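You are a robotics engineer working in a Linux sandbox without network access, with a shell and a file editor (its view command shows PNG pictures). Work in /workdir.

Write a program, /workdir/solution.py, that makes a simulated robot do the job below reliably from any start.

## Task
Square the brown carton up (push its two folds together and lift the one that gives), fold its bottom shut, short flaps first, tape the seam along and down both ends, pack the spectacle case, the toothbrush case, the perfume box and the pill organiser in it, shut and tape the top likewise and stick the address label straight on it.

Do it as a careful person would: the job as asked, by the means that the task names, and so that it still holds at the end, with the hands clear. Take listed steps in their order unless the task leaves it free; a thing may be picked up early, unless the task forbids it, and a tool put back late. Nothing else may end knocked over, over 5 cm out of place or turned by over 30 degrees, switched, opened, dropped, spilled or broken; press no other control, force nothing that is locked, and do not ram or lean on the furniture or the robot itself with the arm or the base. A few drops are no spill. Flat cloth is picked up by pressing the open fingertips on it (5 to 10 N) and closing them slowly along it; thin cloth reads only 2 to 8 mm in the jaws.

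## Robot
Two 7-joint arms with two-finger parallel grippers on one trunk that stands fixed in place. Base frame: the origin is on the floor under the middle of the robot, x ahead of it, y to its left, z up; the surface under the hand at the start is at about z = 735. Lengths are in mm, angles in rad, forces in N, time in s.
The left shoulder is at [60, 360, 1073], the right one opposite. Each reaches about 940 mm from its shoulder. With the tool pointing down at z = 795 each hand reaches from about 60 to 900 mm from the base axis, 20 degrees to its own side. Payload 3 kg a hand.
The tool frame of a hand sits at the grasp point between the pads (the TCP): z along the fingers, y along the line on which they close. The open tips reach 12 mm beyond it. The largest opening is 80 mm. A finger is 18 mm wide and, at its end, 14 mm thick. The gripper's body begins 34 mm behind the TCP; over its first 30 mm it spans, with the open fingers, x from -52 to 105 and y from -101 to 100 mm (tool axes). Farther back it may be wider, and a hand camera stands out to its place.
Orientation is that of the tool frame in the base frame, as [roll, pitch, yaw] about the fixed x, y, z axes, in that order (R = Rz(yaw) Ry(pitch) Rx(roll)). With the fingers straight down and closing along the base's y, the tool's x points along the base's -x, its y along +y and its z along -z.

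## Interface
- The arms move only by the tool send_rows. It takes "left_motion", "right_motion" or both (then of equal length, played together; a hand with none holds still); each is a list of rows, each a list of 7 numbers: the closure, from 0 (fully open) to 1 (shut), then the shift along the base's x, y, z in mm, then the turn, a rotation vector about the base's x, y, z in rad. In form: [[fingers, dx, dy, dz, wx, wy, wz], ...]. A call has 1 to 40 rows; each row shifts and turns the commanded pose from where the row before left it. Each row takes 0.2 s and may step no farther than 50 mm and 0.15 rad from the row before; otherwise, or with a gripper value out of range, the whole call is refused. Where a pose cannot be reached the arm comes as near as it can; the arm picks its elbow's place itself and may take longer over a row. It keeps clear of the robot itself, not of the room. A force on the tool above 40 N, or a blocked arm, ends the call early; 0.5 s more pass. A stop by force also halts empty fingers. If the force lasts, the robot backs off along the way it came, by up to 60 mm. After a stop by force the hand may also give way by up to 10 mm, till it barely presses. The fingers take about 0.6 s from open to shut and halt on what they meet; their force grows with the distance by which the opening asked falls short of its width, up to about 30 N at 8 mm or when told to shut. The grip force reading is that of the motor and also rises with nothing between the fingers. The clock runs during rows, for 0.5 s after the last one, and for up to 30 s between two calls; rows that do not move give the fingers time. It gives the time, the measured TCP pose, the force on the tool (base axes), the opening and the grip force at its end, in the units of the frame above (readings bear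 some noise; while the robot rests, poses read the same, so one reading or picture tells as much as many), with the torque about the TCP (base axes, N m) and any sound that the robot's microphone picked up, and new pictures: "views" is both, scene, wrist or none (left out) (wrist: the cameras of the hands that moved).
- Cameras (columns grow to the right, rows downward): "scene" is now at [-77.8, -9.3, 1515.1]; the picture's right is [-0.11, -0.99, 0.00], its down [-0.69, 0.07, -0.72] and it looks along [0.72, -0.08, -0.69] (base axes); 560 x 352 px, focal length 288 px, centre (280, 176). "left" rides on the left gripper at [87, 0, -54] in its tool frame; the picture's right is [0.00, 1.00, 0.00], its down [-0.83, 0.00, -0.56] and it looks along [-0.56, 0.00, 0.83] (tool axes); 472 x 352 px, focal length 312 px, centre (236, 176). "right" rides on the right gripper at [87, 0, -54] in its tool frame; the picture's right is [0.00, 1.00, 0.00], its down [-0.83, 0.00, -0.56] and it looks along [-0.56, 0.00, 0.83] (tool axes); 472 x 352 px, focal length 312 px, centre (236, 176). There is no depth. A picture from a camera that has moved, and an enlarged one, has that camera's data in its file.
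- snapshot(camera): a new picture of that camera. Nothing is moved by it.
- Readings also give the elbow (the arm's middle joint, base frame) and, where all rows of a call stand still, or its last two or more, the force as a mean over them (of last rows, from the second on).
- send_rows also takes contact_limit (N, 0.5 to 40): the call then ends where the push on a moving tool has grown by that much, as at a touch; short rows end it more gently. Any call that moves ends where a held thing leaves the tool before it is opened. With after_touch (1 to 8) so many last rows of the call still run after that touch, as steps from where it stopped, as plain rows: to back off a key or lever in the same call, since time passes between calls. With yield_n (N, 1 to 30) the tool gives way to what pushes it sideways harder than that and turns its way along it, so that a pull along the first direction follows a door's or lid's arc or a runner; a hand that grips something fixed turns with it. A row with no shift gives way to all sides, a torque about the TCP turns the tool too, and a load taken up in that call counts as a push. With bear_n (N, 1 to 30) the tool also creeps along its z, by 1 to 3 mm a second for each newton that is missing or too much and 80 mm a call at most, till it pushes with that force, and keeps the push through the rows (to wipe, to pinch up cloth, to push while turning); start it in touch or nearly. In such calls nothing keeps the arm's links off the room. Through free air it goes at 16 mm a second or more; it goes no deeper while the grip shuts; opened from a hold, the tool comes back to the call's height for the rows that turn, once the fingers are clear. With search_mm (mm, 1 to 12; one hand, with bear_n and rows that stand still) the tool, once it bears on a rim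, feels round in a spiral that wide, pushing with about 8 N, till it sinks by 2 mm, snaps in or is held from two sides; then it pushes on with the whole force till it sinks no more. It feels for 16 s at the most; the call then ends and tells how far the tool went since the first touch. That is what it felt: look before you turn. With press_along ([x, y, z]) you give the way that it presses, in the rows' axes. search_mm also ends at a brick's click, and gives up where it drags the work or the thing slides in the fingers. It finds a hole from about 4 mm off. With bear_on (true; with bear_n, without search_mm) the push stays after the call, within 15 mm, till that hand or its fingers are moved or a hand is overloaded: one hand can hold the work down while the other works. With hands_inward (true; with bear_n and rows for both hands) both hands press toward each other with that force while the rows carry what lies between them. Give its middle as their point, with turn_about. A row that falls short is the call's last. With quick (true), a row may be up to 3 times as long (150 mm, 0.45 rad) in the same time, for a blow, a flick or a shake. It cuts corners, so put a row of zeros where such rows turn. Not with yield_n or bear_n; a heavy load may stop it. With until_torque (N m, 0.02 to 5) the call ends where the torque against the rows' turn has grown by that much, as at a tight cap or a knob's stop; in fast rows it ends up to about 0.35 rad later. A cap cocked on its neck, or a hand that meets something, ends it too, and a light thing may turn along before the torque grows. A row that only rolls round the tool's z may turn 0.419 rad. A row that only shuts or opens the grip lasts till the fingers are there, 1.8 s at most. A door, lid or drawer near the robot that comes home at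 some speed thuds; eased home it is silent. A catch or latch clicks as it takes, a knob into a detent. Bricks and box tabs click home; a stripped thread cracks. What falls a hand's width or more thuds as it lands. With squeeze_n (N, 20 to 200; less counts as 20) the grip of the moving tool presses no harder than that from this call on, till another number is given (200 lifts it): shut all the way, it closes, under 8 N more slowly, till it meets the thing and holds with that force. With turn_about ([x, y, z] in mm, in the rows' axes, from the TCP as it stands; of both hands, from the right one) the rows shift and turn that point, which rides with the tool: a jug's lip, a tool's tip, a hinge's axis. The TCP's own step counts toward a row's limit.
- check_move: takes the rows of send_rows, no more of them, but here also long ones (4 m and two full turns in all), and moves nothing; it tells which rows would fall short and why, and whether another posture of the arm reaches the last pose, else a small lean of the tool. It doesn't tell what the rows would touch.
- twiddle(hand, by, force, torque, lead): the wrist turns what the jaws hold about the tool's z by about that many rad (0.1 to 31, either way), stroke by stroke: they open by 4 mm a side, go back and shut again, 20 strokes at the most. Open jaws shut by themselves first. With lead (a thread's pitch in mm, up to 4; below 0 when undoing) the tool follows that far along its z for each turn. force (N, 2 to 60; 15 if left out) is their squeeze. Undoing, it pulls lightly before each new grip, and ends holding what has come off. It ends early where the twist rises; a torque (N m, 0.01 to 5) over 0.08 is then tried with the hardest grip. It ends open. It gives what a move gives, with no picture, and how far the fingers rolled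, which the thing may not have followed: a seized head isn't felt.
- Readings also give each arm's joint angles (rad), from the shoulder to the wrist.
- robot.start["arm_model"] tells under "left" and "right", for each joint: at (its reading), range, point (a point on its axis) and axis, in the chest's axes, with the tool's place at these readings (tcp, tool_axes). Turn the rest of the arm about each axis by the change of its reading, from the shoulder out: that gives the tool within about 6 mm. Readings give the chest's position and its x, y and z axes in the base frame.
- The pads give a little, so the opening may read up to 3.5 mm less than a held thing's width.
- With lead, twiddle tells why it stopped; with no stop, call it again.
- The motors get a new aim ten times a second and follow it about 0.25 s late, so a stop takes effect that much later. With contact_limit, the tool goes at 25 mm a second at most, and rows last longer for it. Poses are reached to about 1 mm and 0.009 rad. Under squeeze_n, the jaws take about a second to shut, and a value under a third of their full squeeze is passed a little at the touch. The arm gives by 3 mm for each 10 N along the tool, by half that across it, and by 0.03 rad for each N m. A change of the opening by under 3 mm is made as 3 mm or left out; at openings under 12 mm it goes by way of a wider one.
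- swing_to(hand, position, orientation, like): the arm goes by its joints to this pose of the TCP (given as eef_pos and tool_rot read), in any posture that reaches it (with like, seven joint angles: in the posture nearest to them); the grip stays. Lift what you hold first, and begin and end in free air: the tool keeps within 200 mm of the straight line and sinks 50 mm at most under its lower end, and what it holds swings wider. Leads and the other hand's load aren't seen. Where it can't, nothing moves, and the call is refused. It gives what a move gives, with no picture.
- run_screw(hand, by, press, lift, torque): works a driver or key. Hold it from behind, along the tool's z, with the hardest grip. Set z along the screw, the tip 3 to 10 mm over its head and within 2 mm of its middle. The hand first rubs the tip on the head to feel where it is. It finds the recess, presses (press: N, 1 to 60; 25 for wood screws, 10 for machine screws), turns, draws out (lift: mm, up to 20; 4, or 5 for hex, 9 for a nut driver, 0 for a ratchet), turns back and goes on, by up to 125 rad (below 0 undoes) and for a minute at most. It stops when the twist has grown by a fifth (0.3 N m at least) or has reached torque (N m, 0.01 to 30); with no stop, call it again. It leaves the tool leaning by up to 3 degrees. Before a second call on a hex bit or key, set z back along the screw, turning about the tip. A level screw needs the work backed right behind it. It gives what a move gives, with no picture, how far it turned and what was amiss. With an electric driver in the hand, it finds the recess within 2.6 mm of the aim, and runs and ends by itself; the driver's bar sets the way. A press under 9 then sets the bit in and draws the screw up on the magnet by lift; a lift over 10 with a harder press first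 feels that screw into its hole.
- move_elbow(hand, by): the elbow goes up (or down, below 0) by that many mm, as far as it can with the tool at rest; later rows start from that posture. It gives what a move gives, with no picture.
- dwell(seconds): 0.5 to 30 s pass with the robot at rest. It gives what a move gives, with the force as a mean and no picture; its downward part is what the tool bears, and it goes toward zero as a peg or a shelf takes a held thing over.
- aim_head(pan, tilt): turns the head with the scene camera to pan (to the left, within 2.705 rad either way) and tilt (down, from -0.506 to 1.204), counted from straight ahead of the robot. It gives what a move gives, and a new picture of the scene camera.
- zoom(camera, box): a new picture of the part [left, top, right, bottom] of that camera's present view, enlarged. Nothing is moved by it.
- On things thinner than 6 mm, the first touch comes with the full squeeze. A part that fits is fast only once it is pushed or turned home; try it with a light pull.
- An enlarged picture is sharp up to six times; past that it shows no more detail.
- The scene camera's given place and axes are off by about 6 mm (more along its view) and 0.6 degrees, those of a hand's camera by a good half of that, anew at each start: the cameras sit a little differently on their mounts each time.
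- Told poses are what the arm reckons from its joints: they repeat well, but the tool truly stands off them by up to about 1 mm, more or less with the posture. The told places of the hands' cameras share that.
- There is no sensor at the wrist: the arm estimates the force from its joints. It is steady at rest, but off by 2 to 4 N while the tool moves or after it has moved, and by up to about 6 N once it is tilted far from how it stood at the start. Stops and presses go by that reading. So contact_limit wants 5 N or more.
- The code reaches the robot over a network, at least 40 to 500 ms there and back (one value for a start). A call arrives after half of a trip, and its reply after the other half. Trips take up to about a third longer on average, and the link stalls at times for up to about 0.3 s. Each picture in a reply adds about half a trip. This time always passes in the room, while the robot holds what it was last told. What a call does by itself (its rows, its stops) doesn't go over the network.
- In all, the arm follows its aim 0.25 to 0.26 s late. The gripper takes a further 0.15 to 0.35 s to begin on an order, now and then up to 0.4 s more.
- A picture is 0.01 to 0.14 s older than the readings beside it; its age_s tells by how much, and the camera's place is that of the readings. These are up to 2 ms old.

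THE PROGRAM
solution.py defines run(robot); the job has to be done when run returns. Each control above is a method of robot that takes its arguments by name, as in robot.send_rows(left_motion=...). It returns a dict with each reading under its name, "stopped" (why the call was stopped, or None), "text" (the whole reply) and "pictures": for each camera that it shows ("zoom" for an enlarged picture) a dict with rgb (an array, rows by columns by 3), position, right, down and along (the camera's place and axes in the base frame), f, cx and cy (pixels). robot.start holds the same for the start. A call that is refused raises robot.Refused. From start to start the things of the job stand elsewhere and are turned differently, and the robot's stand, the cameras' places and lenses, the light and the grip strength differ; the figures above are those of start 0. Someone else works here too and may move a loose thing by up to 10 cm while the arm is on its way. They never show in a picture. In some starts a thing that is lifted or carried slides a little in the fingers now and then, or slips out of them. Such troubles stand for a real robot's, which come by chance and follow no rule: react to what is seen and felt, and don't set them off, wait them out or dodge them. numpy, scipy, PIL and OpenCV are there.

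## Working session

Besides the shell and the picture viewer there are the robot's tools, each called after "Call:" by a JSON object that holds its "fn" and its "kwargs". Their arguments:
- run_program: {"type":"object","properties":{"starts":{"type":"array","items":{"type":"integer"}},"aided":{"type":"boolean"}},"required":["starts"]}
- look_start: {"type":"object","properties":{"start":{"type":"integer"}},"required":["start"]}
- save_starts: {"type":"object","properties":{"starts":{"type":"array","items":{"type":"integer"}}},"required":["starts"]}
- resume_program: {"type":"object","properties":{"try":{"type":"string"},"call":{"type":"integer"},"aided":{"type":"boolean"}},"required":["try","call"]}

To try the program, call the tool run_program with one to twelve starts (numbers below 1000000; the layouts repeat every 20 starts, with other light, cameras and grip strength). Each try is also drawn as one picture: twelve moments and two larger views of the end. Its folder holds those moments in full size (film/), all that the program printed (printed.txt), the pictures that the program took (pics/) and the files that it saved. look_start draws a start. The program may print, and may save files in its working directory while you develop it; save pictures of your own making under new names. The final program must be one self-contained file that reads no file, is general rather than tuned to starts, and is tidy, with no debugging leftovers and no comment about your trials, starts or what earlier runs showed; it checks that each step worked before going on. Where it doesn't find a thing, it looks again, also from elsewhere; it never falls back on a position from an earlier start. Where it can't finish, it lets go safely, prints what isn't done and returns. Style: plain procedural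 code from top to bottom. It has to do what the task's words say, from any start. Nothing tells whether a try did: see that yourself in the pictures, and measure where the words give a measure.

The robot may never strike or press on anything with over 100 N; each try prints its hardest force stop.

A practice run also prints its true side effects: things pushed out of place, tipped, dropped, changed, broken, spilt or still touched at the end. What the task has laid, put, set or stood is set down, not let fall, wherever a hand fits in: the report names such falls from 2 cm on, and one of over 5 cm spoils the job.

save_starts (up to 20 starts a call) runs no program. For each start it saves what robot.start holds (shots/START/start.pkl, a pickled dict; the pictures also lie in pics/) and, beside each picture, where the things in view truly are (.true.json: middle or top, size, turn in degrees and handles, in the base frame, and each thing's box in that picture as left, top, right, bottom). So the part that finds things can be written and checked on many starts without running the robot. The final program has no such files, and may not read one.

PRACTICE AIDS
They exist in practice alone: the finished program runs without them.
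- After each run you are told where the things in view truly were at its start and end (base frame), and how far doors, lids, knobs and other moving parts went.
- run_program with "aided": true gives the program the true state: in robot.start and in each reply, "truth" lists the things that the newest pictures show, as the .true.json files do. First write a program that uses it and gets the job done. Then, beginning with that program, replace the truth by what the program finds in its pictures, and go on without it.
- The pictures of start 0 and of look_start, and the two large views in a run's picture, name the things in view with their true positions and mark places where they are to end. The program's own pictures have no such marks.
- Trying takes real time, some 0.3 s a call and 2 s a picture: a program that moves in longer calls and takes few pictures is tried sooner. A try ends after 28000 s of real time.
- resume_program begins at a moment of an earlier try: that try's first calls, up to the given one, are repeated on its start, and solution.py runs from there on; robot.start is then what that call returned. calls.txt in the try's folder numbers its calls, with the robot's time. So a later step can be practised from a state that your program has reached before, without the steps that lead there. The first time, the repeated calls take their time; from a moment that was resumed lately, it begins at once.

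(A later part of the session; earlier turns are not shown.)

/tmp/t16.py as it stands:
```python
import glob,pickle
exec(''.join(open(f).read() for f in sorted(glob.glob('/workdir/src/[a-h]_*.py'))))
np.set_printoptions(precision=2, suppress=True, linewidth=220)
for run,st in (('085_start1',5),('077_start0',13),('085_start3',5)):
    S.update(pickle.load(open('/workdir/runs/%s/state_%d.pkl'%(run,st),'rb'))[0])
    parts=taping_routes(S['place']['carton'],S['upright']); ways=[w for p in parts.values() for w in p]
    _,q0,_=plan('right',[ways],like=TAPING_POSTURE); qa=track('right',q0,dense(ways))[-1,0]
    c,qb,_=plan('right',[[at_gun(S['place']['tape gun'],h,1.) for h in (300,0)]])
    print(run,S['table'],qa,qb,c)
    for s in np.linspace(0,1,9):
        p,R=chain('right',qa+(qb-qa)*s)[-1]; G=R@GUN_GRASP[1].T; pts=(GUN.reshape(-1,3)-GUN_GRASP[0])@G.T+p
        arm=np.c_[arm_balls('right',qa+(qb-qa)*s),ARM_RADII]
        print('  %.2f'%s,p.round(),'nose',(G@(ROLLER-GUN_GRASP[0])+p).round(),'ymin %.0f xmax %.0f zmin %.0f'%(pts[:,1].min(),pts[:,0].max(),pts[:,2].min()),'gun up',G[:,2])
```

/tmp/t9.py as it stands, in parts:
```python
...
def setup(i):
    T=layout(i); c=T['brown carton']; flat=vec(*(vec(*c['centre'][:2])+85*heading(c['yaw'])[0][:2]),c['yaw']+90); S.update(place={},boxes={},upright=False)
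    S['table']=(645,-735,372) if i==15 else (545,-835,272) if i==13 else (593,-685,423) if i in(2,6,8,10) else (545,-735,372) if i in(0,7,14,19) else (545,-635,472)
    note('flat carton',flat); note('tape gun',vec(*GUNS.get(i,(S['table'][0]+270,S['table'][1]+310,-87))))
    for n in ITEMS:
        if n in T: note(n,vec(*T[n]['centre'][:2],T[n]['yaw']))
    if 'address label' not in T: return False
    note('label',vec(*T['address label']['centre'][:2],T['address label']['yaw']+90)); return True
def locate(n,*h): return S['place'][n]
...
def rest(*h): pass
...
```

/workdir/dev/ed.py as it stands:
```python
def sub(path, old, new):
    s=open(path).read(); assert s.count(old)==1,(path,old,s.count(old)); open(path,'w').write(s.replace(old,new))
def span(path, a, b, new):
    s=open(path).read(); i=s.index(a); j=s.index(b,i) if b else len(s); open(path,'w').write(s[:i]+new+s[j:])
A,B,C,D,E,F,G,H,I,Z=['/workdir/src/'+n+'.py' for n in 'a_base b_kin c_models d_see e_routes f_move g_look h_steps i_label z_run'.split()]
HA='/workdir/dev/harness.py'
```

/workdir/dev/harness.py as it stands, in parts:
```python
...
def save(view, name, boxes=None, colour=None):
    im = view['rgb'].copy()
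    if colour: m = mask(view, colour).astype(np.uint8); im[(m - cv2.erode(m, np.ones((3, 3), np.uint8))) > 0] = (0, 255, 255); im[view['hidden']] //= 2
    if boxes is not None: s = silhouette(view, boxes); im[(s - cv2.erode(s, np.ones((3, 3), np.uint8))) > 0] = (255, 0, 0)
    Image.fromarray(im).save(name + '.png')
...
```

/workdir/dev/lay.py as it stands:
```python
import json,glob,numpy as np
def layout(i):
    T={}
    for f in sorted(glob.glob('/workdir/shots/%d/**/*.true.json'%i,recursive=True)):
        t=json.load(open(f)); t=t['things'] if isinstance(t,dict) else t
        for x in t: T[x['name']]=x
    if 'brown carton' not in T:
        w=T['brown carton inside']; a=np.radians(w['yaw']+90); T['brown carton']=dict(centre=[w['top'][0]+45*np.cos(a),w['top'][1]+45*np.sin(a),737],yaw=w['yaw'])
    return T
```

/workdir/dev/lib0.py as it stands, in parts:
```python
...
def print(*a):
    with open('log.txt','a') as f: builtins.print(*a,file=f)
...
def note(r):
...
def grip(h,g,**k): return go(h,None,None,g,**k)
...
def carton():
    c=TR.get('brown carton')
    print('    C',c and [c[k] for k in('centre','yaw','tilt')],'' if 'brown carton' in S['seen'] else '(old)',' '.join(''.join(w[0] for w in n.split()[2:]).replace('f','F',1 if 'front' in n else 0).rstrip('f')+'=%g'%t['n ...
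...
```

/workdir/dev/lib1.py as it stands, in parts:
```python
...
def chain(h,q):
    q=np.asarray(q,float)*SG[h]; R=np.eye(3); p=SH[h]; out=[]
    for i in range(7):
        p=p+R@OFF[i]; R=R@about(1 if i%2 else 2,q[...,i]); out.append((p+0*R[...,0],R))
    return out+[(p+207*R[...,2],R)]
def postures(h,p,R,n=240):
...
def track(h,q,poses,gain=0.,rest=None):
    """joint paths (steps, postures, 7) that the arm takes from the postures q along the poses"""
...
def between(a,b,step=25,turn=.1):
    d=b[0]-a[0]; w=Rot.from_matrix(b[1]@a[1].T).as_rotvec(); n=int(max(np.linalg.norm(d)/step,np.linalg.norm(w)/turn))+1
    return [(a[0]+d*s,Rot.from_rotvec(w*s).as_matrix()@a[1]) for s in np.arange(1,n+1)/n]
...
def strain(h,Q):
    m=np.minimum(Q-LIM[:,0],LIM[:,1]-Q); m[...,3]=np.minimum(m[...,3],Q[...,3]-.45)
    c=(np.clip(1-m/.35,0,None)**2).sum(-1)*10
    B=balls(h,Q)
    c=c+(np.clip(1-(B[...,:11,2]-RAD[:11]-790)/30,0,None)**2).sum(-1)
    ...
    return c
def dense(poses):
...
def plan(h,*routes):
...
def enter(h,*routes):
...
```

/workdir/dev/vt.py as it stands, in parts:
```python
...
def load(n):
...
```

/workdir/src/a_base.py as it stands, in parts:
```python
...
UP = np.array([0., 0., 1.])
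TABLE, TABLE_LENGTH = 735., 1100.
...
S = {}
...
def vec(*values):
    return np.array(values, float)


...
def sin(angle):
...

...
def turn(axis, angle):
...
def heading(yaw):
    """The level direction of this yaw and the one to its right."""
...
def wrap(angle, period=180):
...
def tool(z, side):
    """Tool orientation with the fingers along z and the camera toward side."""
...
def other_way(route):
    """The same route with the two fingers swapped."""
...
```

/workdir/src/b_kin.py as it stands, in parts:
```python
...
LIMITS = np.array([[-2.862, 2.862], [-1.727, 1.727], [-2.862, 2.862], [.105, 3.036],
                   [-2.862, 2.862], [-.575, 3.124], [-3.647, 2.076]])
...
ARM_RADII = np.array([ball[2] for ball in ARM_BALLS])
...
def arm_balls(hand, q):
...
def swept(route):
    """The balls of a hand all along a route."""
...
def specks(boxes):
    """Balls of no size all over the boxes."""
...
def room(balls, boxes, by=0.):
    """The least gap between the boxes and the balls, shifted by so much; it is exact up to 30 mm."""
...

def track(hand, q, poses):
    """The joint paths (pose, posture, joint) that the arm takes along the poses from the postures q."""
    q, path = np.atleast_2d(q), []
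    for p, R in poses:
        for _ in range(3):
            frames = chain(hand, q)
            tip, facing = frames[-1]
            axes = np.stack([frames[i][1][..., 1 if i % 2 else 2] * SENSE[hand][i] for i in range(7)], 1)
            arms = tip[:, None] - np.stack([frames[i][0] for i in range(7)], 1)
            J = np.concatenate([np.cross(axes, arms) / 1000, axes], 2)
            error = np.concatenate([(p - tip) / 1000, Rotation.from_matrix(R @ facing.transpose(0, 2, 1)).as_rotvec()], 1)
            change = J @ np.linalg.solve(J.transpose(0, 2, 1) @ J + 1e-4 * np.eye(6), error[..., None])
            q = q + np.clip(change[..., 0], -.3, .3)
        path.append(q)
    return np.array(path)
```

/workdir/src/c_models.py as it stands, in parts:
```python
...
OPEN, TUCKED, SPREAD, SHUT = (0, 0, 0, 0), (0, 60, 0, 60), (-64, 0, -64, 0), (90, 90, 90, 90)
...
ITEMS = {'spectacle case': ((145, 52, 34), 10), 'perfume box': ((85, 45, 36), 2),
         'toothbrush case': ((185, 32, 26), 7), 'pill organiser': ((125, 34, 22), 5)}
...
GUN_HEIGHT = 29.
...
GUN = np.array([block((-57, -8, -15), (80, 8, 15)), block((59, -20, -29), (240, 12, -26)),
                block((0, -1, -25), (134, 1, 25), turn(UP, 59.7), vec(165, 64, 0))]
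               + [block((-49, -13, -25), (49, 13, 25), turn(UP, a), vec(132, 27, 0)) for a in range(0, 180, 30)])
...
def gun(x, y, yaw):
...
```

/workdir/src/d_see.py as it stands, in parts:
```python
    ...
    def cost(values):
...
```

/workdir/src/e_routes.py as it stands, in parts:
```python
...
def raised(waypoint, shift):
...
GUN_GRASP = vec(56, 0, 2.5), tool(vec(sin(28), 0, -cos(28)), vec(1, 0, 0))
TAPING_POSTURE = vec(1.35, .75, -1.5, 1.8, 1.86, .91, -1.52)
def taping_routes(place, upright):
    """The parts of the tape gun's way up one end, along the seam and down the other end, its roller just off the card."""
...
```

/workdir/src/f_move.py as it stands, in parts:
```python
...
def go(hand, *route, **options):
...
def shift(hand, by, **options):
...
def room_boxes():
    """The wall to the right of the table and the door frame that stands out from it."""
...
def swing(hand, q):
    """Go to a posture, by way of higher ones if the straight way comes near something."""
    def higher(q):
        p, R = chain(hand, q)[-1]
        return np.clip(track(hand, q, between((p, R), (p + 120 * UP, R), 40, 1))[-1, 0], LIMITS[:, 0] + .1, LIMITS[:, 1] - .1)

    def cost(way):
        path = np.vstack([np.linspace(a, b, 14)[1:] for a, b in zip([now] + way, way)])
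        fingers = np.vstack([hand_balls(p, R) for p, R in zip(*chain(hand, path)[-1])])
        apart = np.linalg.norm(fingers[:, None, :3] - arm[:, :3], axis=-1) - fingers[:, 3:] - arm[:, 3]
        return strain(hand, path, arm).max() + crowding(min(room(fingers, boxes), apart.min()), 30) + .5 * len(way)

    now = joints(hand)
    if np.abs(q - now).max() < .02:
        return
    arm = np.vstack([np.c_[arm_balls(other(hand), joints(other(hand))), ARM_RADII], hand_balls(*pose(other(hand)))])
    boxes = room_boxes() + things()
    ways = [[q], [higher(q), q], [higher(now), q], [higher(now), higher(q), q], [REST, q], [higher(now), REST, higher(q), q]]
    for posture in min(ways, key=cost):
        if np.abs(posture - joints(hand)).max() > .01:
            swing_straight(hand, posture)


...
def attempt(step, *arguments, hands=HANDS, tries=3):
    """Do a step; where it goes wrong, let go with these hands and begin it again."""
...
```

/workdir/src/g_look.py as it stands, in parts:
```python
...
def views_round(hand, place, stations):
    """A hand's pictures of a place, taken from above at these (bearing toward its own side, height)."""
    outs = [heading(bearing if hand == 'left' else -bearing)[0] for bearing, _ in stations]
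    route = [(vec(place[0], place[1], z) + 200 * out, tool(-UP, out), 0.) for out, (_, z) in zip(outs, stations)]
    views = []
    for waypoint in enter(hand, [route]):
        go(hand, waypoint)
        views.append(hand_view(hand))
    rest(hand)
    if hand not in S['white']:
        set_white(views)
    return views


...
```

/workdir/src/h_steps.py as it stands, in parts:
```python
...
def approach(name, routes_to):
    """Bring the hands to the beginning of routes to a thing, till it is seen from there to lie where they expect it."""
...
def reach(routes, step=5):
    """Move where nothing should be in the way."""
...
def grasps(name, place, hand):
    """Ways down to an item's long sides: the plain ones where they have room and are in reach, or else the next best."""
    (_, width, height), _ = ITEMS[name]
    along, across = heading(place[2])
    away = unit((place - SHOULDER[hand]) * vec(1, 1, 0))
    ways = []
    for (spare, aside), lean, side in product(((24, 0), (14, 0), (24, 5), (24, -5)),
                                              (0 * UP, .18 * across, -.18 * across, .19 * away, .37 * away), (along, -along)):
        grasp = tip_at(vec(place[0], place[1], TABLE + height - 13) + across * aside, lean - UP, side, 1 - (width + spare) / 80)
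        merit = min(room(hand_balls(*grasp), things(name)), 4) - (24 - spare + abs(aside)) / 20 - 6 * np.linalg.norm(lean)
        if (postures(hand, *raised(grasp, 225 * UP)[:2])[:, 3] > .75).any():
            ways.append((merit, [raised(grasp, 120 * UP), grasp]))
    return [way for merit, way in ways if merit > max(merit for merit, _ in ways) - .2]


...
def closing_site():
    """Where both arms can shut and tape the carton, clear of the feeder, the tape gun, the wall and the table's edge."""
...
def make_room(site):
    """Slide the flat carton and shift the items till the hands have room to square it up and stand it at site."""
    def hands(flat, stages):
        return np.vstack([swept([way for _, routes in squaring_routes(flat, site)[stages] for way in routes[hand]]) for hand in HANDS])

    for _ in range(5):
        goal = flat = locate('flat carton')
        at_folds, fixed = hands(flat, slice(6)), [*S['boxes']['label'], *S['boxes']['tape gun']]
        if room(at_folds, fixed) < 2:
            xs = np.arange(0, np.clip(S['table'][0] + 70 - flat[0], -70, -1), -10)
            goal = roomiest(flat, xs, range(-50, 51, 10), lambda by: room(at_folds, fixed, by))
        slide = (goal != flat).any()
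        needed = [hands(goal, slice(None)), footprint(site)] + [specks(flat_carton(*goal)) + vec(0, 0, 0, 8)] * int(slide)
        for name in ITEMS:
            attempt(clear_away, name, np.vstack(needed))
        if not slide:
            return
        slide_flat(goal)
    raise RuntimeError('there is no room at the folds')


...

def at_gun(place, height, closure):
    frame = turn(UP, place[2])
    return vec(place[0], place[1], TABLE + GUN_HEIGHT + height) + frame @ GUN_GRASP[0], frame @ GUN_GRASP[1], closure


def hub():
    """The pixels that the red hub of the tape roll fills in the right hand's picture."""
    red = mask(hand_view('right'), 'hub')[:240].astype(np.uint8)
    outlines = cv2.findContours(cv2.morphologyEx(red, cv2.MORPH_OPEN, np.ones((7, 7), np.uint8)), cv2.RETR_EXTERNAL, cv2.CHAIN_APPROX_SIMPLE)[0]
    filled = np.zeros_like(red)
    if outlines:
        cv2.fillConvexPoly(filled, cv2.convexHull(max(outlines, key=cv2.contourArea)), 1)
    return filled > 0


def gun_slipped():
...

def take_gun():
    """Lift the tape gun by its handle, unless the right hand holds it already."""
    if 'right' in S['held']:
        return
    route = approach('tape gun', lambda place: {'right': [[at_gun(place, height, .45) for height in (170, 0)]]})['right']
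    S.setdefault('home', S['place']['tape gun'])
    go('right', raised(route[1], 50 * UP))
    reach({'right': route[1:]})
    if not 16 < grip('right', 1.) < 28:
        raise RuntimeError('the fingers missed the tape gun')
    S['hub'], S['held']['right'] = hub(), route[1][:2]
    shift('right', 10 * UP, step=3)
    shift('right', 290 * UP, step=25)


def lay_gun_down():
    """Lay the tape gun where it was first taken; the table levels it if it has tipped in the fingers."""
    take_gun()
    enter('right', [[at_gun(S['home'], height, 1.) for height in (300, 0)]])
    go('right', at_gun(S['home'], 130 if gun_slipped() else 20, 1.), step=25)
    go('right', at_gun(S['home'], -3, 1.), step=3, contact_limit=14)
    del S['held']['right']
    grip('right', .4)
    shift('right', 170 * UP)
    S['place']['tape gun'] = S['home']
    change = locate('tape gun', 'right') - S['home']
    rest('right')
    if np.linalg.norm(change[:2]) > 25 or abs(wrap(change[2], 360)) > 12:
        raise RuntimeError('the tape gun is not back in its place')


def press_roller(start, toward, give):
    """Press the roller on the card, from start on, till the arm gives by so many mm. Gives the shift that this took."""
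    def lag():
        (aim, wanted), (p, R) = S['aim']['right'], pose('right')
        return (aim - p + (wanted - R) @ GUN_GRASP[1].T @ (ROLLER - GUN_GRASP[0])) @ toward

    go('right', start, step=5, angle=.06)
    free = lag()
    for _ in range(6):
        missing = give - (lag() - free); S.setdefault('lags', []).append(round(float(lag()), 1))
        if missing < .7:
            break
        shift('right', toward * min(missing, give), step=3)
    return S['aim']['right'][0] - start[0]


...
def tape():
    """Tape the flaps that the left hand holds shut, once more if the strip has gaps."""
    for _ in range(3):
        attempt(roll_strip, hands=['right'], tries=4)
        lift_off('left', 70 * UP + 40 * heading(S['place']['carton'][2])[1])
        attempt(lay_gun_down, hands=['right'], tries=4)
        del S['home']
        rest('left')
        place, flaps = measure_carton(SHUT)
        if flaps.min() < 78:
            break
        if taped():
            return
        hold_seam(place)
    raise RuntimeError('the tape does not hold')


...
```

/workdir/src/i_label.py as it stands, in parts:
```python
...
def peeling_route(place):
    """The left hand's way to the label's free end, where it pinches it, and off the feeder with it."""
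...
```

View /workdir/runs/086_start3/film.png

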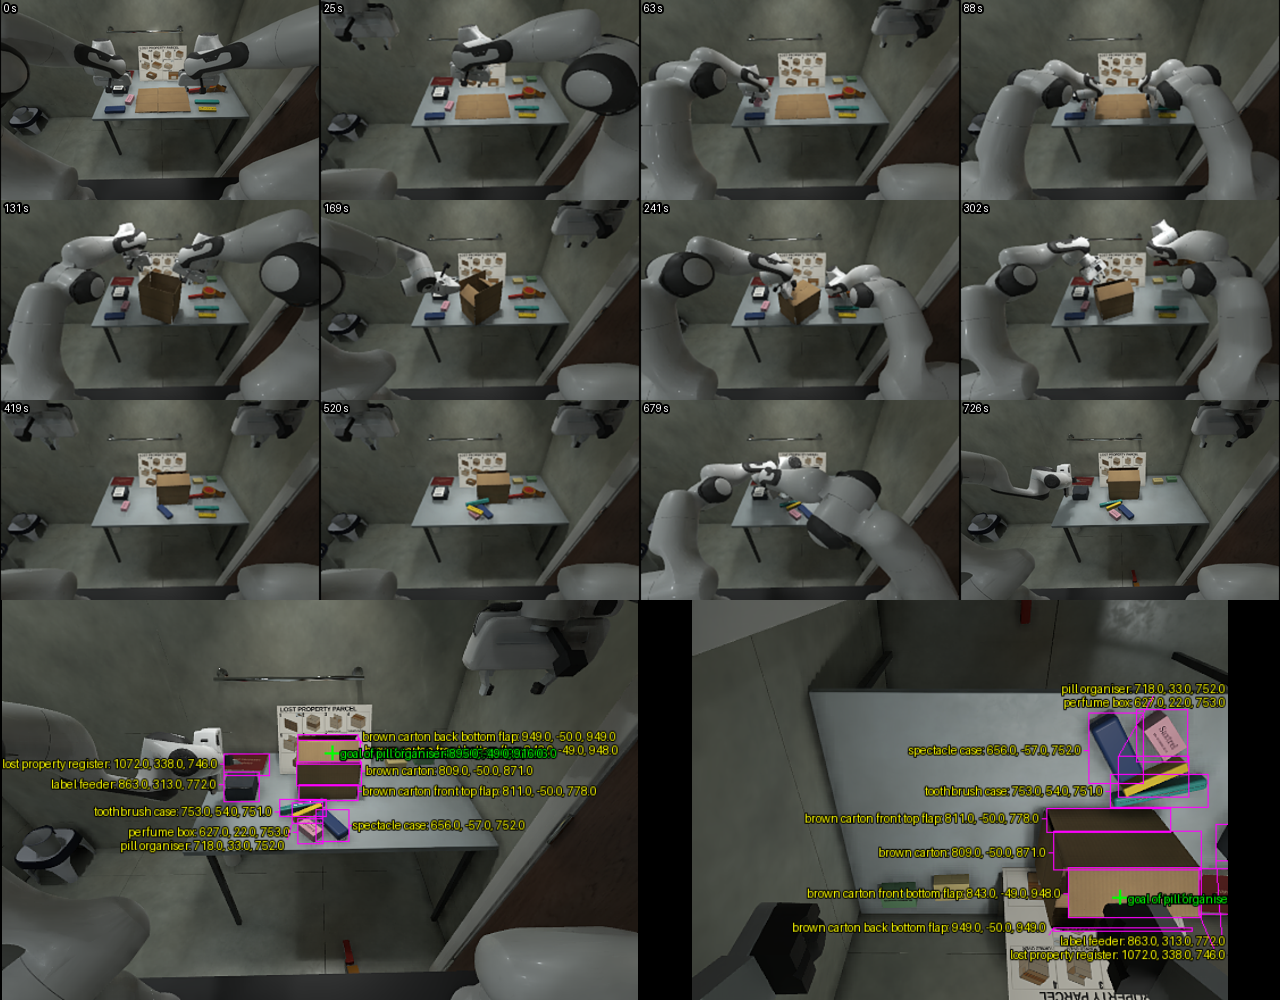

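```bash
cd /workdir; grep -H "left the tool" runs/*/log.txt | cut -c1-230; echo; grep -H "hub" runs/0[78]*/log.txt | awk '$4>0.06' | cut -c1-160; echo; sed -n '/tape the bottom/,$p' runs/085_start1/log.txt | cut -c1-220 | head -24
```

```text
runs/059_start14/log.txt:[22] STOPPED send_rows t=669.2 l: p[659.1 -41.7 886.2] F[-1.4 -1.2 -0.3] w79.9 g0.1 r: p[ 753.7 -165.5 1022.3] F[-3.4 -1.2 -0.9] w23.8 g16.2 heard: snap, thud | stopped in row 3 (right hand): the held thin
runs/059_start14/log.txt:[31] STOPPED swing_to t=692.1 l: p[ 591.1  -48.3 1083.7] F[-5.9 -1.9  3.1] w47.9 g0.1 r: p[ 523.5  116.8 1045.5] F[-6.4 -1.1  3.4] w5.3 g0.0 heard: thud | stopped (right hand): the held thing left the tool
runs/068_start16/log.txt:[22] STOPPED send_rows t=215.6 l: p[696.9  28.9 938.6] F[-1.8 -1.  17.9] w48.1 g0.1 r: p[ 489.2  119.7 1044.9] F[-1.6 -0.9  0.7] w0.0 g16.4 hardest press of base, trunk or arm so far: 44 N | stopped in row
runs/068_start16/log.txt:[23] STOPPED send_rows t=216.2 l: p[696.8  28.9 938.6] F[-1.3 -1.9 17.2] w48.1 g0.0 r: p[ 491.7  117.3 1043.5] F[-1.1 -2.2  0.1] w0.0 g16.4 heard: thud | hardest press of base, trunk or arm so far: 44 N | 
runs/077_start0/log.txt:[356]    swing_to heard: thud | stopped (right hand): the held thing left the tool; the commanded pose is now the measured one
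runs/077_start0/log.txt:[356] FAILED RuntimeError('a swing was stopped: stopped (right hand): the held thing left the tool; the commanded pose is now the measured one') [('tape', 1282), ('put_gun_back', 1257), ('enter', 813), ('sw
runs/077_start0/log.txt:[356]  l p[730.7  16.  903. ] F[-0.5 -3.3 -6.6] w47.9 g0.0 r p[ 799.6 -456.1 1044.4] F[ 0.1  0.1 -0.2] w0.0 g23.1 heard: thud | stopped (right hand): the held thing left the tool; the commanded pose is now 
runs/083_start0/log.txt:[269]    send_rows heard: thud | stopped in row 4 (left hand): the held thing left the tool; the commanded pose is now the measured one
runs/083_start0/log.txt:[269] PRINT Trying again, because a move was stopped: stopped in row 4 (left hand): the held thing left the tool; the commanded pose is now the measured one
runs/083_start0/log.txt:[296]    send_rows stopped in row 3 (left hand): the held thing left the tool; the commanded pose is now the measured one
runs/083_start0/log.txt:[296] PRINT Trying again, because a move was stopped: stopped in row 3 (left hand): the held thing left the tool; the commanded pose is now the measured one
runs/085_start1/log.txt:[169]    swing_to heard: thud | stopped (right hand): the held thing left the tool; the commanded pose is now the measured one
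runs/085_start1/log.txt:[169] PRINT Trying again, because a swing was stopped: stopped (right hand): the held thing left the tool; the commanded pose is now the measured one

runs/075_start0/log.txt:[168] hub 50803 0.062 true tcp [57.6 -2.3  5.1] dir [93.2 15.2  1. ] grip 29.9 F [-4.6, 3.2, -3.1]

[127] ## tape the bottom
[131] tape gun ('right',) [ 812.  -299.5  -88.2] err [1.  1.5 0.8] [0.65, 0.65]
[135] hub 54122 0.000 true tcp [55.8  0.2  2.8] dir [93.2 17.   0.4] grip 23.2 F [-1.1, -1.2, 0.1]
[143] hub 52835 0.028 true tcp [54.6 -1.7  0.6] dir [93.4 17.7  0.5] grip 23.1 F [0.9, 1.1, -3.8]
[148] press 15.2 in 5 [-0.8, -1.1, 2.9, 4.3, 4.6] F [2.7, -4.4, -3.0]
[153] press 6.9 in 3 [0.7, 1.8, 4.4] F [-0.4, -0.4, 2.8]
[155]    MISS left [ 0.6  0.7 -9.6] F [1.2, -1.2, -0.8] [-0.017, 0.449, 0.497, 1.836, 0.264, 0.784, -1.429]
[165] press 11.3 in 6 [0.1, 4.3, 4.7, 4.6, 5.3, 6.0] F [-4.0, 4.3, -2.9]
[169]    swing_to heard: thud | stopped (right hand): the held thing left the tool; the commanded pose is now the measured one
[169] PRINT Trying again, because a swing was stopped: stopped (right hand): the held thing left the tool; the commanded pose is now the measured one
[172]    send_rows right hand out of reach, approached as far as the arm can: row 2 (row 2: the arm is stretched; short by 6.0 mm and 0.0 rad)
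[172]    MISS right [ -1.8   1.2 -51.4] F [-0.6, -0.3, -0.7] [0.147, 0.99, 0.082, 0.41, -0.326, 1.799, -1.524]
[193] PRINT Trying again, because the tape gun is not to be seen
[214] tape gun ('right',) [ 601.2 -389.9    6.5] err [ 0.2 -8.9  3.5] [0.34, 0.29, 0.29, 0.11, 0.23, 0.19, 0.32, 0.2, 0.28, 0.26, 0.11, 0.23, 0.51, 0.31]
[235] tape gun ('right',) [ 601.2 -390.1    6.7] err [ 0.2 -9.1  3.7] [0.41, 0.31, 0.08, 0.21, 0.27, 0.33, 0.2, 0.28, 0.26, 0.17, 0.23, 0.54, 0.41]
[256] PRINT Trying again, because the tape gun is not to be seen
[278] FAILED RuntimeError('the tape gun is not to be seen') [('attempt', 890), ('tape', 1440), ('attempt', 890), ('lay_gun_down', 1356), ('take_gun', 1343), ('approach', 1052), ('locate', 1660), ('locate', 986)]
[278]  l p[ 720.9  111.2 1000.3] F[ 0.4 -2.4 -0.4] w48.1 g0.0 r p[ 433.4 -360.5 1330. ] F[-0.8  1.7 -0.2] w79.9 g0.0 
```

```bash
cd /workdir; cat > /tmp/t17.py <<'E'
__name__='x'; exec(open('/tmp/t9.py').read())
np.set_printoptions(precision=2,suppress=True,linewidth=200)
from multiprocessing import Pool; __name__='__main__'
def job(i):
    setup(i); out=[]
    for up in (False,True):
        S['upright']=up; S['boxes'].pop('flat carton',None); site=closing_site(); S['boxes']['carton']=carton(*site,*SHUT,upright=up); g=S['place']['tape gun']
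        parts=taping_routes(site,up); ways=[w for p in parts.values() for w in p]
        c0,q0,_=plan('right',[ways],like=TAPING_POSTURE); qa=track('right',q0,dense(ways))[-1,0]
        o='%2d %d gun%s c0 %.0f'%(i,up,g.astype(int),c0)
        for back in (0,50,100):
            route=[ways[0],raised(at_gun(g,150,1),vec(-back,0,0)),at_gun(g,50,1),at_gun(g,0,1)]; P=dense(route)
            path=track('right',qa,P)[:,0]; st=strain('right',path); miss=np.linalg.norm(chain('right',path)[-1][0]-[p for p,_ in P],axis=1).max()
            balls=np.vstack([np.c_[(specks(GUN)[:,:3]-GUN_GRASP[0])@(R@GUN_GRASP[1].T).T+p,np.zeros(len(specks(GUN)))] for p,R in P])
            o+=' | %.0f %.0f r%d'%(st.max(),miss,min(room(balls,list(S['boxes']['carton'])+room_boxes()),room(swept(route),list(S['boxes']['carton']))))
        o+=' %s'%path[-1]; out.append(o)
    return '\n'.join(out)
with Pool(2) as P: print('\n'.join(P.map(job,[0,1,2,4,5,6,8,13,14,15,18,19])))
E
python3 /tmp/t17.py; python3 /tmp/t16.py | head -11
```

```text
 0 0 gun[ 798 -429  -80] c0 4 | 2 0 r30 | 2 0 r30 | 2 0 r30 [ 0.6   1.46 -1.08  1.26  0.82  0.85 -2.05]
 0 1 gun[ 798 -429  -80] c0 11 | 4 0 r30 | 3 0 r30 | 3 0 r30 [ 0.64  1.56 -1.2   1.25  0.99  0.93 -2.11]
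 1 0 gun[ 811 -301  -89] c0 10 | 33 0 r30 | 32 0 r30 | 32 0 r30 [ 0.75  1.62 -1.3   1.08  0.98  1.17 -1.75]
 1 1 gun[ 811 -301  -89] c0 11 | 5 0 r30 | 4 0 r30 | 4 0 r30 [ 0.74  1.57 -1.23  1.09  0.9   1.14 -1.73]
 2 0 gun[ 907 -389  -85] c0 6 | 27 221 r30 | 77 208 r30 | 196 277 r30 [-0.05  1.82 -0.54  0.22  0.05  1.53 -1.51]
 2 1 gun[ 907 -389  -85] c0 9 | 22 195 r30 | 143 244 r30 | 165 253 r30 [ 0.    1.79 -0.76  0.34  0.25  1.44 -1.46]
 4 0 gun[ 791 -360  -74] c0 9 | 6 0 r30 | 6 0 r30 | 6 0 r30 [ 0.7   1.39 -1.    1.34  0.73  0.78 -2.05]
 4 1 gun[ 791 -360  -74] c0 12 | 5 0 r30 | 4 0 r30 | 3 0 r30 [ 0.79  1.58 -1.24  1.31  1.07  0.93 -2.16]
 5 0 gun[ 849 -316  -91] c0 9 | 9 0 r30 | 9 0 r30 | 8 0 r30 [ 0.4   1.55 -0.96  0.63  0.53  1.23 -1.52]
 5 1 gun[ 849 -316  -91] c0 11 | 11 0 r30 | 10 0 r30 | 10 0 r30 [ 0.44  1.66 -1.28  0.6   0.88  1.31 -1.57]
 6 0 gun[ 906 -381  -95] c0 6 | 119 263 r30 | 121 218 r30 | 16 211 r30 [ 0.44  1.28 -0.55  0.71  0.1   1.16 -1.55]
 6 1 gun[ 906 -381  -95] c0 9 | 28 263 r30 | 18 284 r30 | 54 181 r30 [ 0.43  1.4  -0.65  0.7   0.27  1.21 -1.63]
 8 0 gun[ 863 -393  -90] c0 6 | 21 14 r30 | 20 13 r30 | 19 13 r30 [ 0.35  1.58 -1.08  0.66  0.66  1.18 -1.66]
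 8 1 gun[ 863 -393  -90] c0 9 | 23 14 r30 | 22 14 r30 | 22 14 r30 [ 0.38  1.65 -1.26  0.66  0.87  1.22 -1.7 ]
13 0 gun[ 813 -507  -80] c0 4 | 3 0 r30 | 2 0 r30 | 2 0 r30 [ 0.42  1.52 -1.1   1.09  0.85  0.88 -2.11]
13 1 gun[ 813 -507  -80] c0 10 | 6 0 r30 | 5 0 r30 | 5 0 r30 [ 0.46  1.62 -1.26  1.07  1.05  0.96 -2.17]
14 0 gun[ 809 -446  -87] c0 4 | 2 0 r30 | 1 0 r30 | 1 0 r30 [ 0.53  1.49 -1.1   1.16  0.79  0.95 -1.92]
14 1 gun[ 809 -446  -87] c0 7 | 6 0 r30 | 6 0 r30 | 5 0 r30 [ 0.58  1.63 -1.29  1.14  1.04  1.05 -1.99]
15 0 gun[ 930 -470  -88] c0 8 | 23 229 r30 | 19 231 r30 | 17 304 r30 [ 0.34  1.19 -0.58  0.66  0.1   0.98 -1.8 ]
15 1 gun[ 930 -470  -88] c0 14 | 20 334 r30 | 22 217 r30 | 14 311 r30 [ 0.37  1.18 -0.53  0.7   0.02  0.97 -1.75]
18 0 gun[ 885 -320  -97] c0 9 | 101 239 r30 | 115 253 r30 | 54 192 r30 [ 0.15  1.66 -0.67  0.41  0.24  1.54 -1.31]
18 1 gun[ 885 -320  -97] c0 12 | 72 213 r30 | 171 250 r30 | 158 247 r30 [ 0.12  1.77 -0.85  0.41  0.39  1.55 -1.28]
19 0 gun[ 860 -430  -90] c0 4 | 20 5 r30 | 25 6 r30 | 23 5 r30 [ 0.13  1.65 -1.07  0.35  0.62  1.27 -1.61]
19 1 gun[ 860 -430  -90] c0 11 | 17 7 r30 | 17 7 r30 | 16 5 r30 [ 0.23  1.64 -1.16  0.51  0.74  1.22 -1.67]
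085_start1 (np.float64(544.0), np.float64(-632.0), np.float64(476.0)) [ 1.01  0.76 -1.29  1.44  1.81  1.11 -1.24] [-0.07  0.79  0.36  0.97 -0.73  1.54 -1.31] 0.7362694282279463
  0.00 [ 833. -174. 1223.] nose [ 792. -126. 1051.] ymin -237 xmax 897 zmin 1040 gun up [-0.74 -0.67 -0.  ]
  0.12 [ 827. -167. 1131.] nose [ 753. -165.  964.] ymin -244 xmax 882 zmin 946 gun up [-0.61 -0.74  0.27]
  0.25 [ 811. -170. 1059.] nose [ 717. -213.  908.] ymin -262 xmax 867 zmin 885 gun up [-0.43 -0.75  0.5 ]
  0.38 [ 792. -182. 1010.] nose [ 693. -266.  881.] ymin -288 xmax 848 zmin 853 gun up [-0.25 -0.7   0.67]
  0.50 [ 779. -202.  982.] nose [ 686. -320.  878.] ymin -328 xmax 830 zmin 846 gun up [-0.09 -0.6   0.79]
  0.62 [ 775. -229.  974.] nose [ 698. -375.  895.] ymin -381 xmax 833 zmin 862 gun up [ 0.03 -0.47  0.88]
  0.75 [ 781. -263.  986.] nose [ 723. -428.  932.] ymin -432 xmax 849 zmin 898 gun up [ 0.08 -0.32  0.94]
  0.88 [ 795. -305. 1017.] nose [ 755. -481.  988.] ymin -483 xmax 870 zmin 956 gun up [ 0.07 -0.16  0.98]
  1.00 [ 813. -357. 1066.] nose [ 782. -537. 1064.] ymin -541 xmax 890 zmin 1035 gun up [-0. -0.  1.]
077_start0 (np.float64(544.0), np.float64(-736.0), np.float64(372.0)) [ 0.89  0.6  -1.1   1.68  1.78  0.99 -1.5 ] [-0.15  0.64  0.13  1.22 -0.59  1.21 -1.62] 0.5925645262315407
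```

```bash
cd /workdir; ls runs/085_start1/ | tr '\n' ' ' | cut -c1-1500; ls runs/085_start1/pics | wc -l; python3 - <<'E'
import pickle,numpy as np
from PIL import Image
a=pickle.load(open('runs/085_start1/f131.pkl','rb')); b=pickle.load(open('runs/085_start1/f214.pkl','rb'))
ims=[v['rgb'] for v in a['views']+b['views']]; print([i.shape for i in ims]); print(a['TR']['red tape gun']); print(b['TR']['red tape gun'])
W=Image.new('RGB',(1120,704))
for k,i in enumerate(ims[:4]): W.paste(Image.fromarray(i).resize((560,352)) if i.shape[1]>560 else Image.fromarray(i),((k%2)*560,(k//2)*352))
W.save('m.png')
E
```

```text
calls.txt f005_0.png f024.pkl f024_0.png f024_1.png f024_2.png f026_0.png f028_0.png f030_0.png f032_0.png f034_0.png f036_0.png f037_0.png f041.pkl f041_0.png f041_1.png f053.pkl f053_0.png f053_1.png f061.pkl f061_0.png f061_1.png f061_2.png f077.pkl f077_0.png f078.pkl f078_0.png f079.pkl f079_0.png f084.pkl f084_0.png f088.pkl f088_0.png f089.pkl f089_0.png f092.pkl f092_0.png f099.pkl f099_0.png f104.pkl f104_0.png f121.pkl f121_0.png f127.pkl f127_0.png f131.pkl f131_0.png f131_1.png f177.pkl f177_0.png f177_1.png f180_0.png f181_0.png f182_0.png f183_0.png f188_0.png f193_0.png f198.pkl f198_0.png f198_1.png f201_0.png f202_0.png f203_0.png f204_0.png f209_0.png f214_0.png f218.pkl f218_0.png f218_1.png f222_0.png f223_0.png f224_0.png f225_0.png f230_0.png f235_0.png f239.pkl f239_0.png f239_1.png f243_0.png f244_0.png f245_0.png f246_0.png f251_0.png f256_0.png f261.pkl f261_0.png f261_1.png f265_0.png f266_0.png f267_0.png f268_0.png f273_0.png f278_0.png film.png log.txt printed.txt solution.py state_1.pkl state_2.pkl state_3.pkl state_4.pkl state_5.pkl 
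0ls: cannot access 'runs/085_start1/pics': No such file or directory
Traceback (most recent call last):
  File "<stdin>", line 3, in <module>
FileNotFoundError: [Errno 2] No such file or directory: 'runs/085_start1/f214.pkl'
```

View /workdir/m.png

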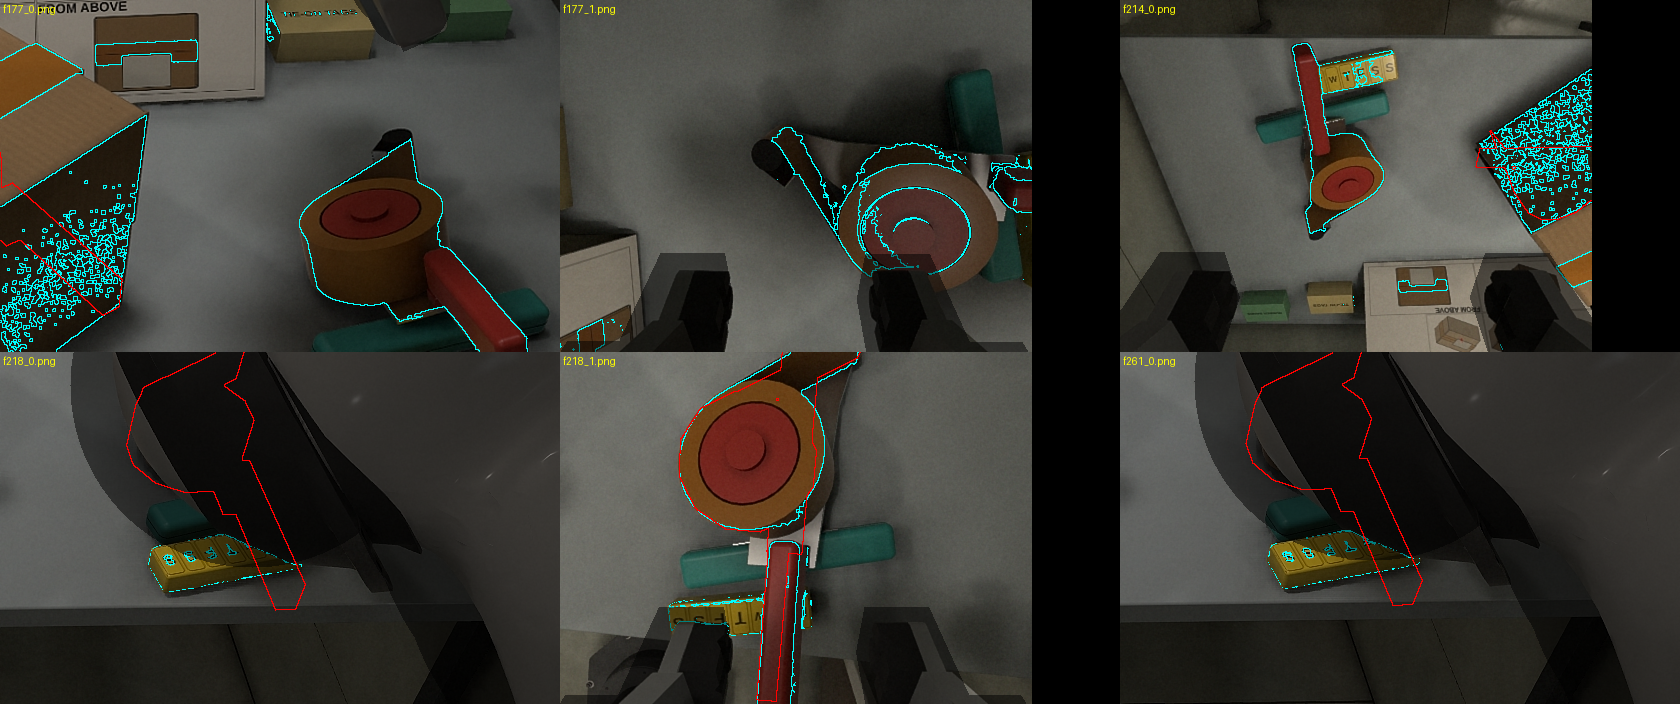

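```bash
cd /workdir; cp -r src /tmp/src_c10; python3 - <<'E'
exec(open('/workdir/dev/ed.py').read())
sub(B,'''def track(hand, q, poses):''','''def in_reach(hand, waypoint):
    """Whether the arm gets there without stretching out straight."""
    return (postures(hand, *waypoint[:2])[:, 3] > .75).any()


def track(hand, q, poses):''')
sub(H,"if (postures(hand, *raised(grasp, 225 * UP)[:2])[:, 3] > .75).any():","if in_reach(hand, raised(grasp, 225 * UP)):")
span(F,'''    """Go to a posture, by way of higher ones''','''    def cost(way):''','''    """Go to a posture: along a straight line with a load, and by way of higher ones if the direct way comes near something."""
    def nearest(q, goal):
        return np.clip(track(hand, q, between(chain(hand, q)[-1], goal, 40, .15))[-1, 0], LIMITS[:, 0] + .1, LIMITS[:, 1] - .1)

    def higher(q):
        return nearest(q, raised(chain(hand, q)[-1], 120 * UP))

''')
sub(F,"min(room(fingers, boxes), apart.min()), 30) + .5 * len(way)","min(room(fingers, boxes), apart.min()), 30)")
span(F,"    for posture in min(ways, key=cost):","        if np.abs(posture","""    costs = [cost(way) + .5 * len(way) for way in ways]
    if hand in S['held']:
        line = between(chain(hand, now)[-1], chain(hand, q)[-1], 150, .5)
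        ways.append([nearest(start, goal) for start, goal in zip(np.linspace(now, q, len(line) + 1)[1:], line[:-1])] + [q])
        costs.append(cost(ways[-1]) - 5)
    for posture in ways[np.argmin(costs)]:
""")
span(G,'''    outs = [heading(bearing if''','''    views = []''','''    def station(bearing, z):
        out = heading(bearing if hand == 'left' else -bearing)[0]
        waypoint = vec(place[0], place[1], z) + 200 * out, tool(-UP, out), 0.
        return waypoint if bearing > 200 or in_reach(hand, raised(waypoint, vec(15, 0, 0))) else station(bearing + 15, z)

    route = [station(*x) for x in stations]
''')
span(H,"def at_gun(","def hub():",'''def at_gun(place, height, closure, roll=0):
    """The right hand's waypoint over the tape gun, rolled about the handle by so much to reach farther."""
    frame = turn(UP, place[2]) @ turn(vec(1, 0, 0), roll * -np.sign(sin(place[2])))
    middle = vec(place[0], place[1], TABLE + GUN_HEIGHT + roll / 4)
    return middle + frame @ (GUN_GRASP[0] + height * UP), frame @ GUN_GRASP[1], closure


def gun_roll(place):
    """The least roll with which the right hand reaches the tape gun at a place."""
    return next((roll for roll in range(0, 30, 5) if in_reach('right', at_gun(place, -3, 1., roll))), 30)


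def gun_route(place):
    roll = gun_roll(place)
    return [at_gun(place, height, .45 - roll / 300, roll) for height in (170, 50, 0)]


def nearer(place):
    """Where the tape gun has to lie for an upright grasp."""
    return next(place - vec(by, 0, 0) for by in range(0, 400, 5) if not gun_roll(place - vec(by - 10, 0, 0)))


''')
span(H,"def take_gun():","def press_roller(",'''def lift_gun():
    """Lift the tape gun by its handle. Gives whether the hand had to roll for it."""
    route = approach('tape gun', lambda place: {'right': [gun_route(place)]})['right']
    S.setdefault('home', S['place']['tape gun'])
    go('right', route[1])
    reach({'right': route[2:]})
    if not 16 < grip('right', 1.) < 34:
        raise RuntimeError('the fingers missed the tape gun')
    S['hub'], S['held']['right'] = hub(), route[2][:2]
    shift('right', 10 * UP, step=3)
    shift('right', 50 * UP, step=15)
    return gun_roll(S['place']['tape gun']) > 0


def lay_gun_down(goal):
    """Lay the tape gun at goal; the table levels it if it has tipped in the fingers."""
    if 'right' not in S['held']:
        lift_gun()
    roll = gun_roll(goal)
    there = at_gun(goal, 0, 1., roll)
    enter('right', [[raised(there, height * UP) for height in (np.clip(S['aim']['right'][0][2] - there[0][2], 60, 240), 0)]])
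    go('right', raised(there, UP * min(130 if gun_slipped() else 30, S['aim']['right'][0][2] - there[0][2])), step=25)
    go('right', raised(there, -3 * UP), step=3, contact_limit=14)
    del S['held']['right']
    for closure in (.64, .58, .4) if roll else (.4,):
        grip('right', closure)
    go('right', at_gun(goal, 170, .4, roll))
    note('tape gun', goal)
    change = locate('tape gun', 'right') - goal
    if np.linalg.norm(change[:2]) > 20 or abs(wrap(change[2], 360)) > 12:
        raise RuntimeError('the tape gun does not lie where it should')


def take_gun():
    """Take the tape gun in an upright grasp, for which a far one is first laid nearer."""
    for _ in range(3):
        if not lift_gun():
            return shift('right', 180 * UP, step=25)
        lay_gun_down(nearer(S['place']['tape gun']))
    raise RuntimeError('the tape gun is out of reach')


''')
sub(H,'''        lay_gun_down()
        raise''','''        lay_gun_down(S['place']['tape gun'])
        raise''')
sub(H,'''        attempt(lay_gun_down, hands=['right'], tries=4)
        del S['home']
        rest('left')''','''        attempt(lay_gun_down, S['home'], hands=['right'], tries=4)
        del S['home']
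        rest('right', 'left')''')
sub(H,'''        for name in ITEMS:
            attempt(clear_away''','''        if gun_roll(S['place']['tape gun']):
            near = nearer(S['place']['tape gun'])
            needed += [swept(gun_route(S['place']['tape gun'])), swept(gun_route(near)), specks(gun(*near)) + vec(0, 0, 0, 5)]
        for name in ITEMS:
            attempt(clear_away''')
E
cat > /tmp/t18.py <<'E'
__name__='x'; exec(open('/tmp/t9.py').read()); exec(open('/workdir/src/i_label.py').read())
np.set_printoptions(precision=0,suppress=True,linewidth=200)
from multiprocessing import Pool; __name__='__main__'
def job(i):
    setup(i); g=S['place']['tape gun']; roll=gun_roll(g); n=nearer(g); o='%2d gun%s roll %d near %d'%(i,g,roll,n[0])
    o+=' cost %.0f %.0f'%(plan('right',[gun_route(g)])[0],plan('right',[[at_gun(n if roll else g,h,1) for h in (240,0)]])[0])
    it=[b for k in ITEMS for b in S['boxes'][k]]; o+=' room %d %d tab %d'%(room(swept(gun_route(g)),it),room(np.vstack([swept(gun_route(n)),specks(gun(*n))]),it),(lambda b:(b[:,2]-b[:,3]).min()-TABLE)(swept(gun_route(g))))
    S['upright']=True; S['boxes']={k:S['boxes'][k] for k in ('label','tape gun')}; site=closing_site(); S['boxes']['carton']=carton(*site,*SHUT,upright=True); L=S['place']['label']
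    r=peeling_route(L); c,q,r=plan('left',[r,other_way(r)]); o+=' | site%s label%s peel %.0f'%(site,L,c)
    if q is not None:
        arm=np.vstack([np.c_[arm_balls('left',x),ARM_RADII] for x in track('left',q,dense(r))[:,0]]); o+=' cam %+d room %d %d q%s'%(r[0][1][1,0]*1.4,room(swept(r),S['boxes']['carton']),room(arm,S['boxes']['carton']),q*10)
    return o
with Pool(2) as P: print('\n'.join(P.map(job,range(20))))
E
python3 /tmp/t18.py | sed 's/\. / /g; s/  */ /g'
```

```text
 0 gun[ 798 -429 -80.] roll 0 near 798 cost 1 1 room 30 30 tab 19 | site[685 -95 123.] label[848 165 1.] peel 1 cam +1 room 30 30 q[ 2 4 1 19 -22 3 7.]
 1 gun[ 811 -301 -89.] roll 0 near 811 cost 1 1 room 30 30 tab 19 | site[685 -20 129.] label[872 321 -18.] peel 1 cam -1 room 30 30 q[ 1 5 -0 19 21 3 -7.]
 2 gun[ 907 -389 -85.] roll 25 near 842 cost 1 1 room 0 -6 tab 11 | site[685 -80 123.] label[898 250 1.] peel 1 cam +1 room 30 30 q[ -2 6 4 17 -23 3 6.]
 3 gun[ 813 -307 -80.] roll 0 near 813 cost 1 1 room 30 30 tab 19 | site[685 -20 129.] label[837 313 0.] peel 6 cam +1 room 30 30 q[-10 7 11 20 -24 5 3.]
 4 gun[ 791 -360 -74.] roll 0 near 791 cost 1 1 room 30 30 tab 19 | site[685 -30 129.] label[882 314 6.] peel 1 cam +1 room 30 30 q[ -4 5 4 18 -23 3 6.]
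 5 gun[ 849 -316 -91.] roll 5 near 834 cost 1 1 room 30 30 tab 17 | site[685 -26 129.] label[820 357 -19.] peel 1 cam -1 room 30 30 q[ 0 3 -1 21 21 4 -8.]
 6 gun[ 906 -381 -95.] roll 25 near 831 cost 1 1 room 23 23 tab 11 | site[685 -80 123.] label[888 249 10.] peel 1 cam +1 room 30 30 q[ 2 5 -0 18 -20 3 6.]
 7 gun[ 813 -407 -80.] roll 0 near 813 cost 1 1 room 30 30 tab 19 | site[ 685 -105 123.] label[837 213 0.] peel 1 cam +1 room 30 30 q[ -2 4 4 19 -23 3 7.]
 8 gun[ 863 -393 -90.] roll 5 near 838 cost 1 1 room 26 26 tab 17 | site[685 -80 123.] label[908 299 17.] peel 1 cam +1 room 30 30 q[ 1 5 0 17 -19 4 5.]
 9 gun[ 813 -307 -80.] roll 0 near 813 cost 1 1 room 30 30 tab 19 | site[685 -20 129.] label[837 313 0.] peel 6 cam +1 room 30 30 q[-10 7 11 20 -24 5 3.]
10 gun[ 874 -373 -97.] roll 15 near 834 cost 1 1 room 22 29 tab 14 | site[685 -80 123.] label[901 306 -6.] peel 3 cam -1 room 30 30 q[ 9 8 -9 18 23 4 -2.]
11 gun[ 798 -301 -89.] roll 0 near 798 cost 1 1 room 30 30 tab 19 | site[685 -20 129.] label[870 265 12.] peel 1 cam +1 room 30 30 q[ 2 5 -0 18 -20 3 7.]
12 gun[ 815 -325 -87.] roll 0 near 815 cost 1 1 room 30 30 tab 19 | site[655 -40 129.] label[808 271 -9.] peel 8 cam -1 room 30 30 q[ 14 8 -13 21 24 5 -2.]
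13 gun[ 813 -507 -80.] roll 0 near 813 cost 1 1 room 30 30 tab 19 | site[675 -95 123.] label[837 113 0.] peel 1 cam +1 room 14 30 q[ 3 5 0 19 -21 3 7.]
14 gun[ 809 -446 -87.] roll 0 near 809 cost 1 1 room 30 30 tab 19 | site[655 -95 123.] label[814 200 -3.] peel 3 cam +1 room 30 30 q[ -5 4 7 20 -24 4 7.]
15 gun[ 930 -470 -88.] roll 30 near 835 cost 52 1 room -4 -6 tab 10 | site[715 -60 126.] label[947 223 18.] peel 1 cam +1 room 30 30 q[ -0 7 3 15 -17 6 3.]
16 gun[ 813 -307 -80.] roll 0 near 813 cost 1 1 room 30 30 tab 19 | site[685 -20 129.] label[837 313 0.] peel 6 cam +1 room 30 30 q[-10 7 11 20 -24 5 3.]
17 gun[ 815 -325 -87.] roll 0 near 815 cost 1 1 room 30 30 tab 19 | site[685 -30 129.] label[886 332 -2.] peel 5 cam -1 room 30 30 q[ 11 9 -11 19 24 4 -1.]
18 gun[ 885 -320 -97.] roll 20 near 830 cost 1 1 room 23 30 tab 13 | site[685 -30 129.] label[840 323 -14.] peel 1 cam -1 room 30 30 q[ 5 4 -5 20 23 3 -7.]
19 gun[ 860 -430 -90.] roll 5 near 835 cost 1 1 room 30 30 tab 17 | site[685 -95 123.] label[878 208 -16.] peel 3 cam -1 room 30 30 q[ 9 7 -8 18 23 3 -4.]
```

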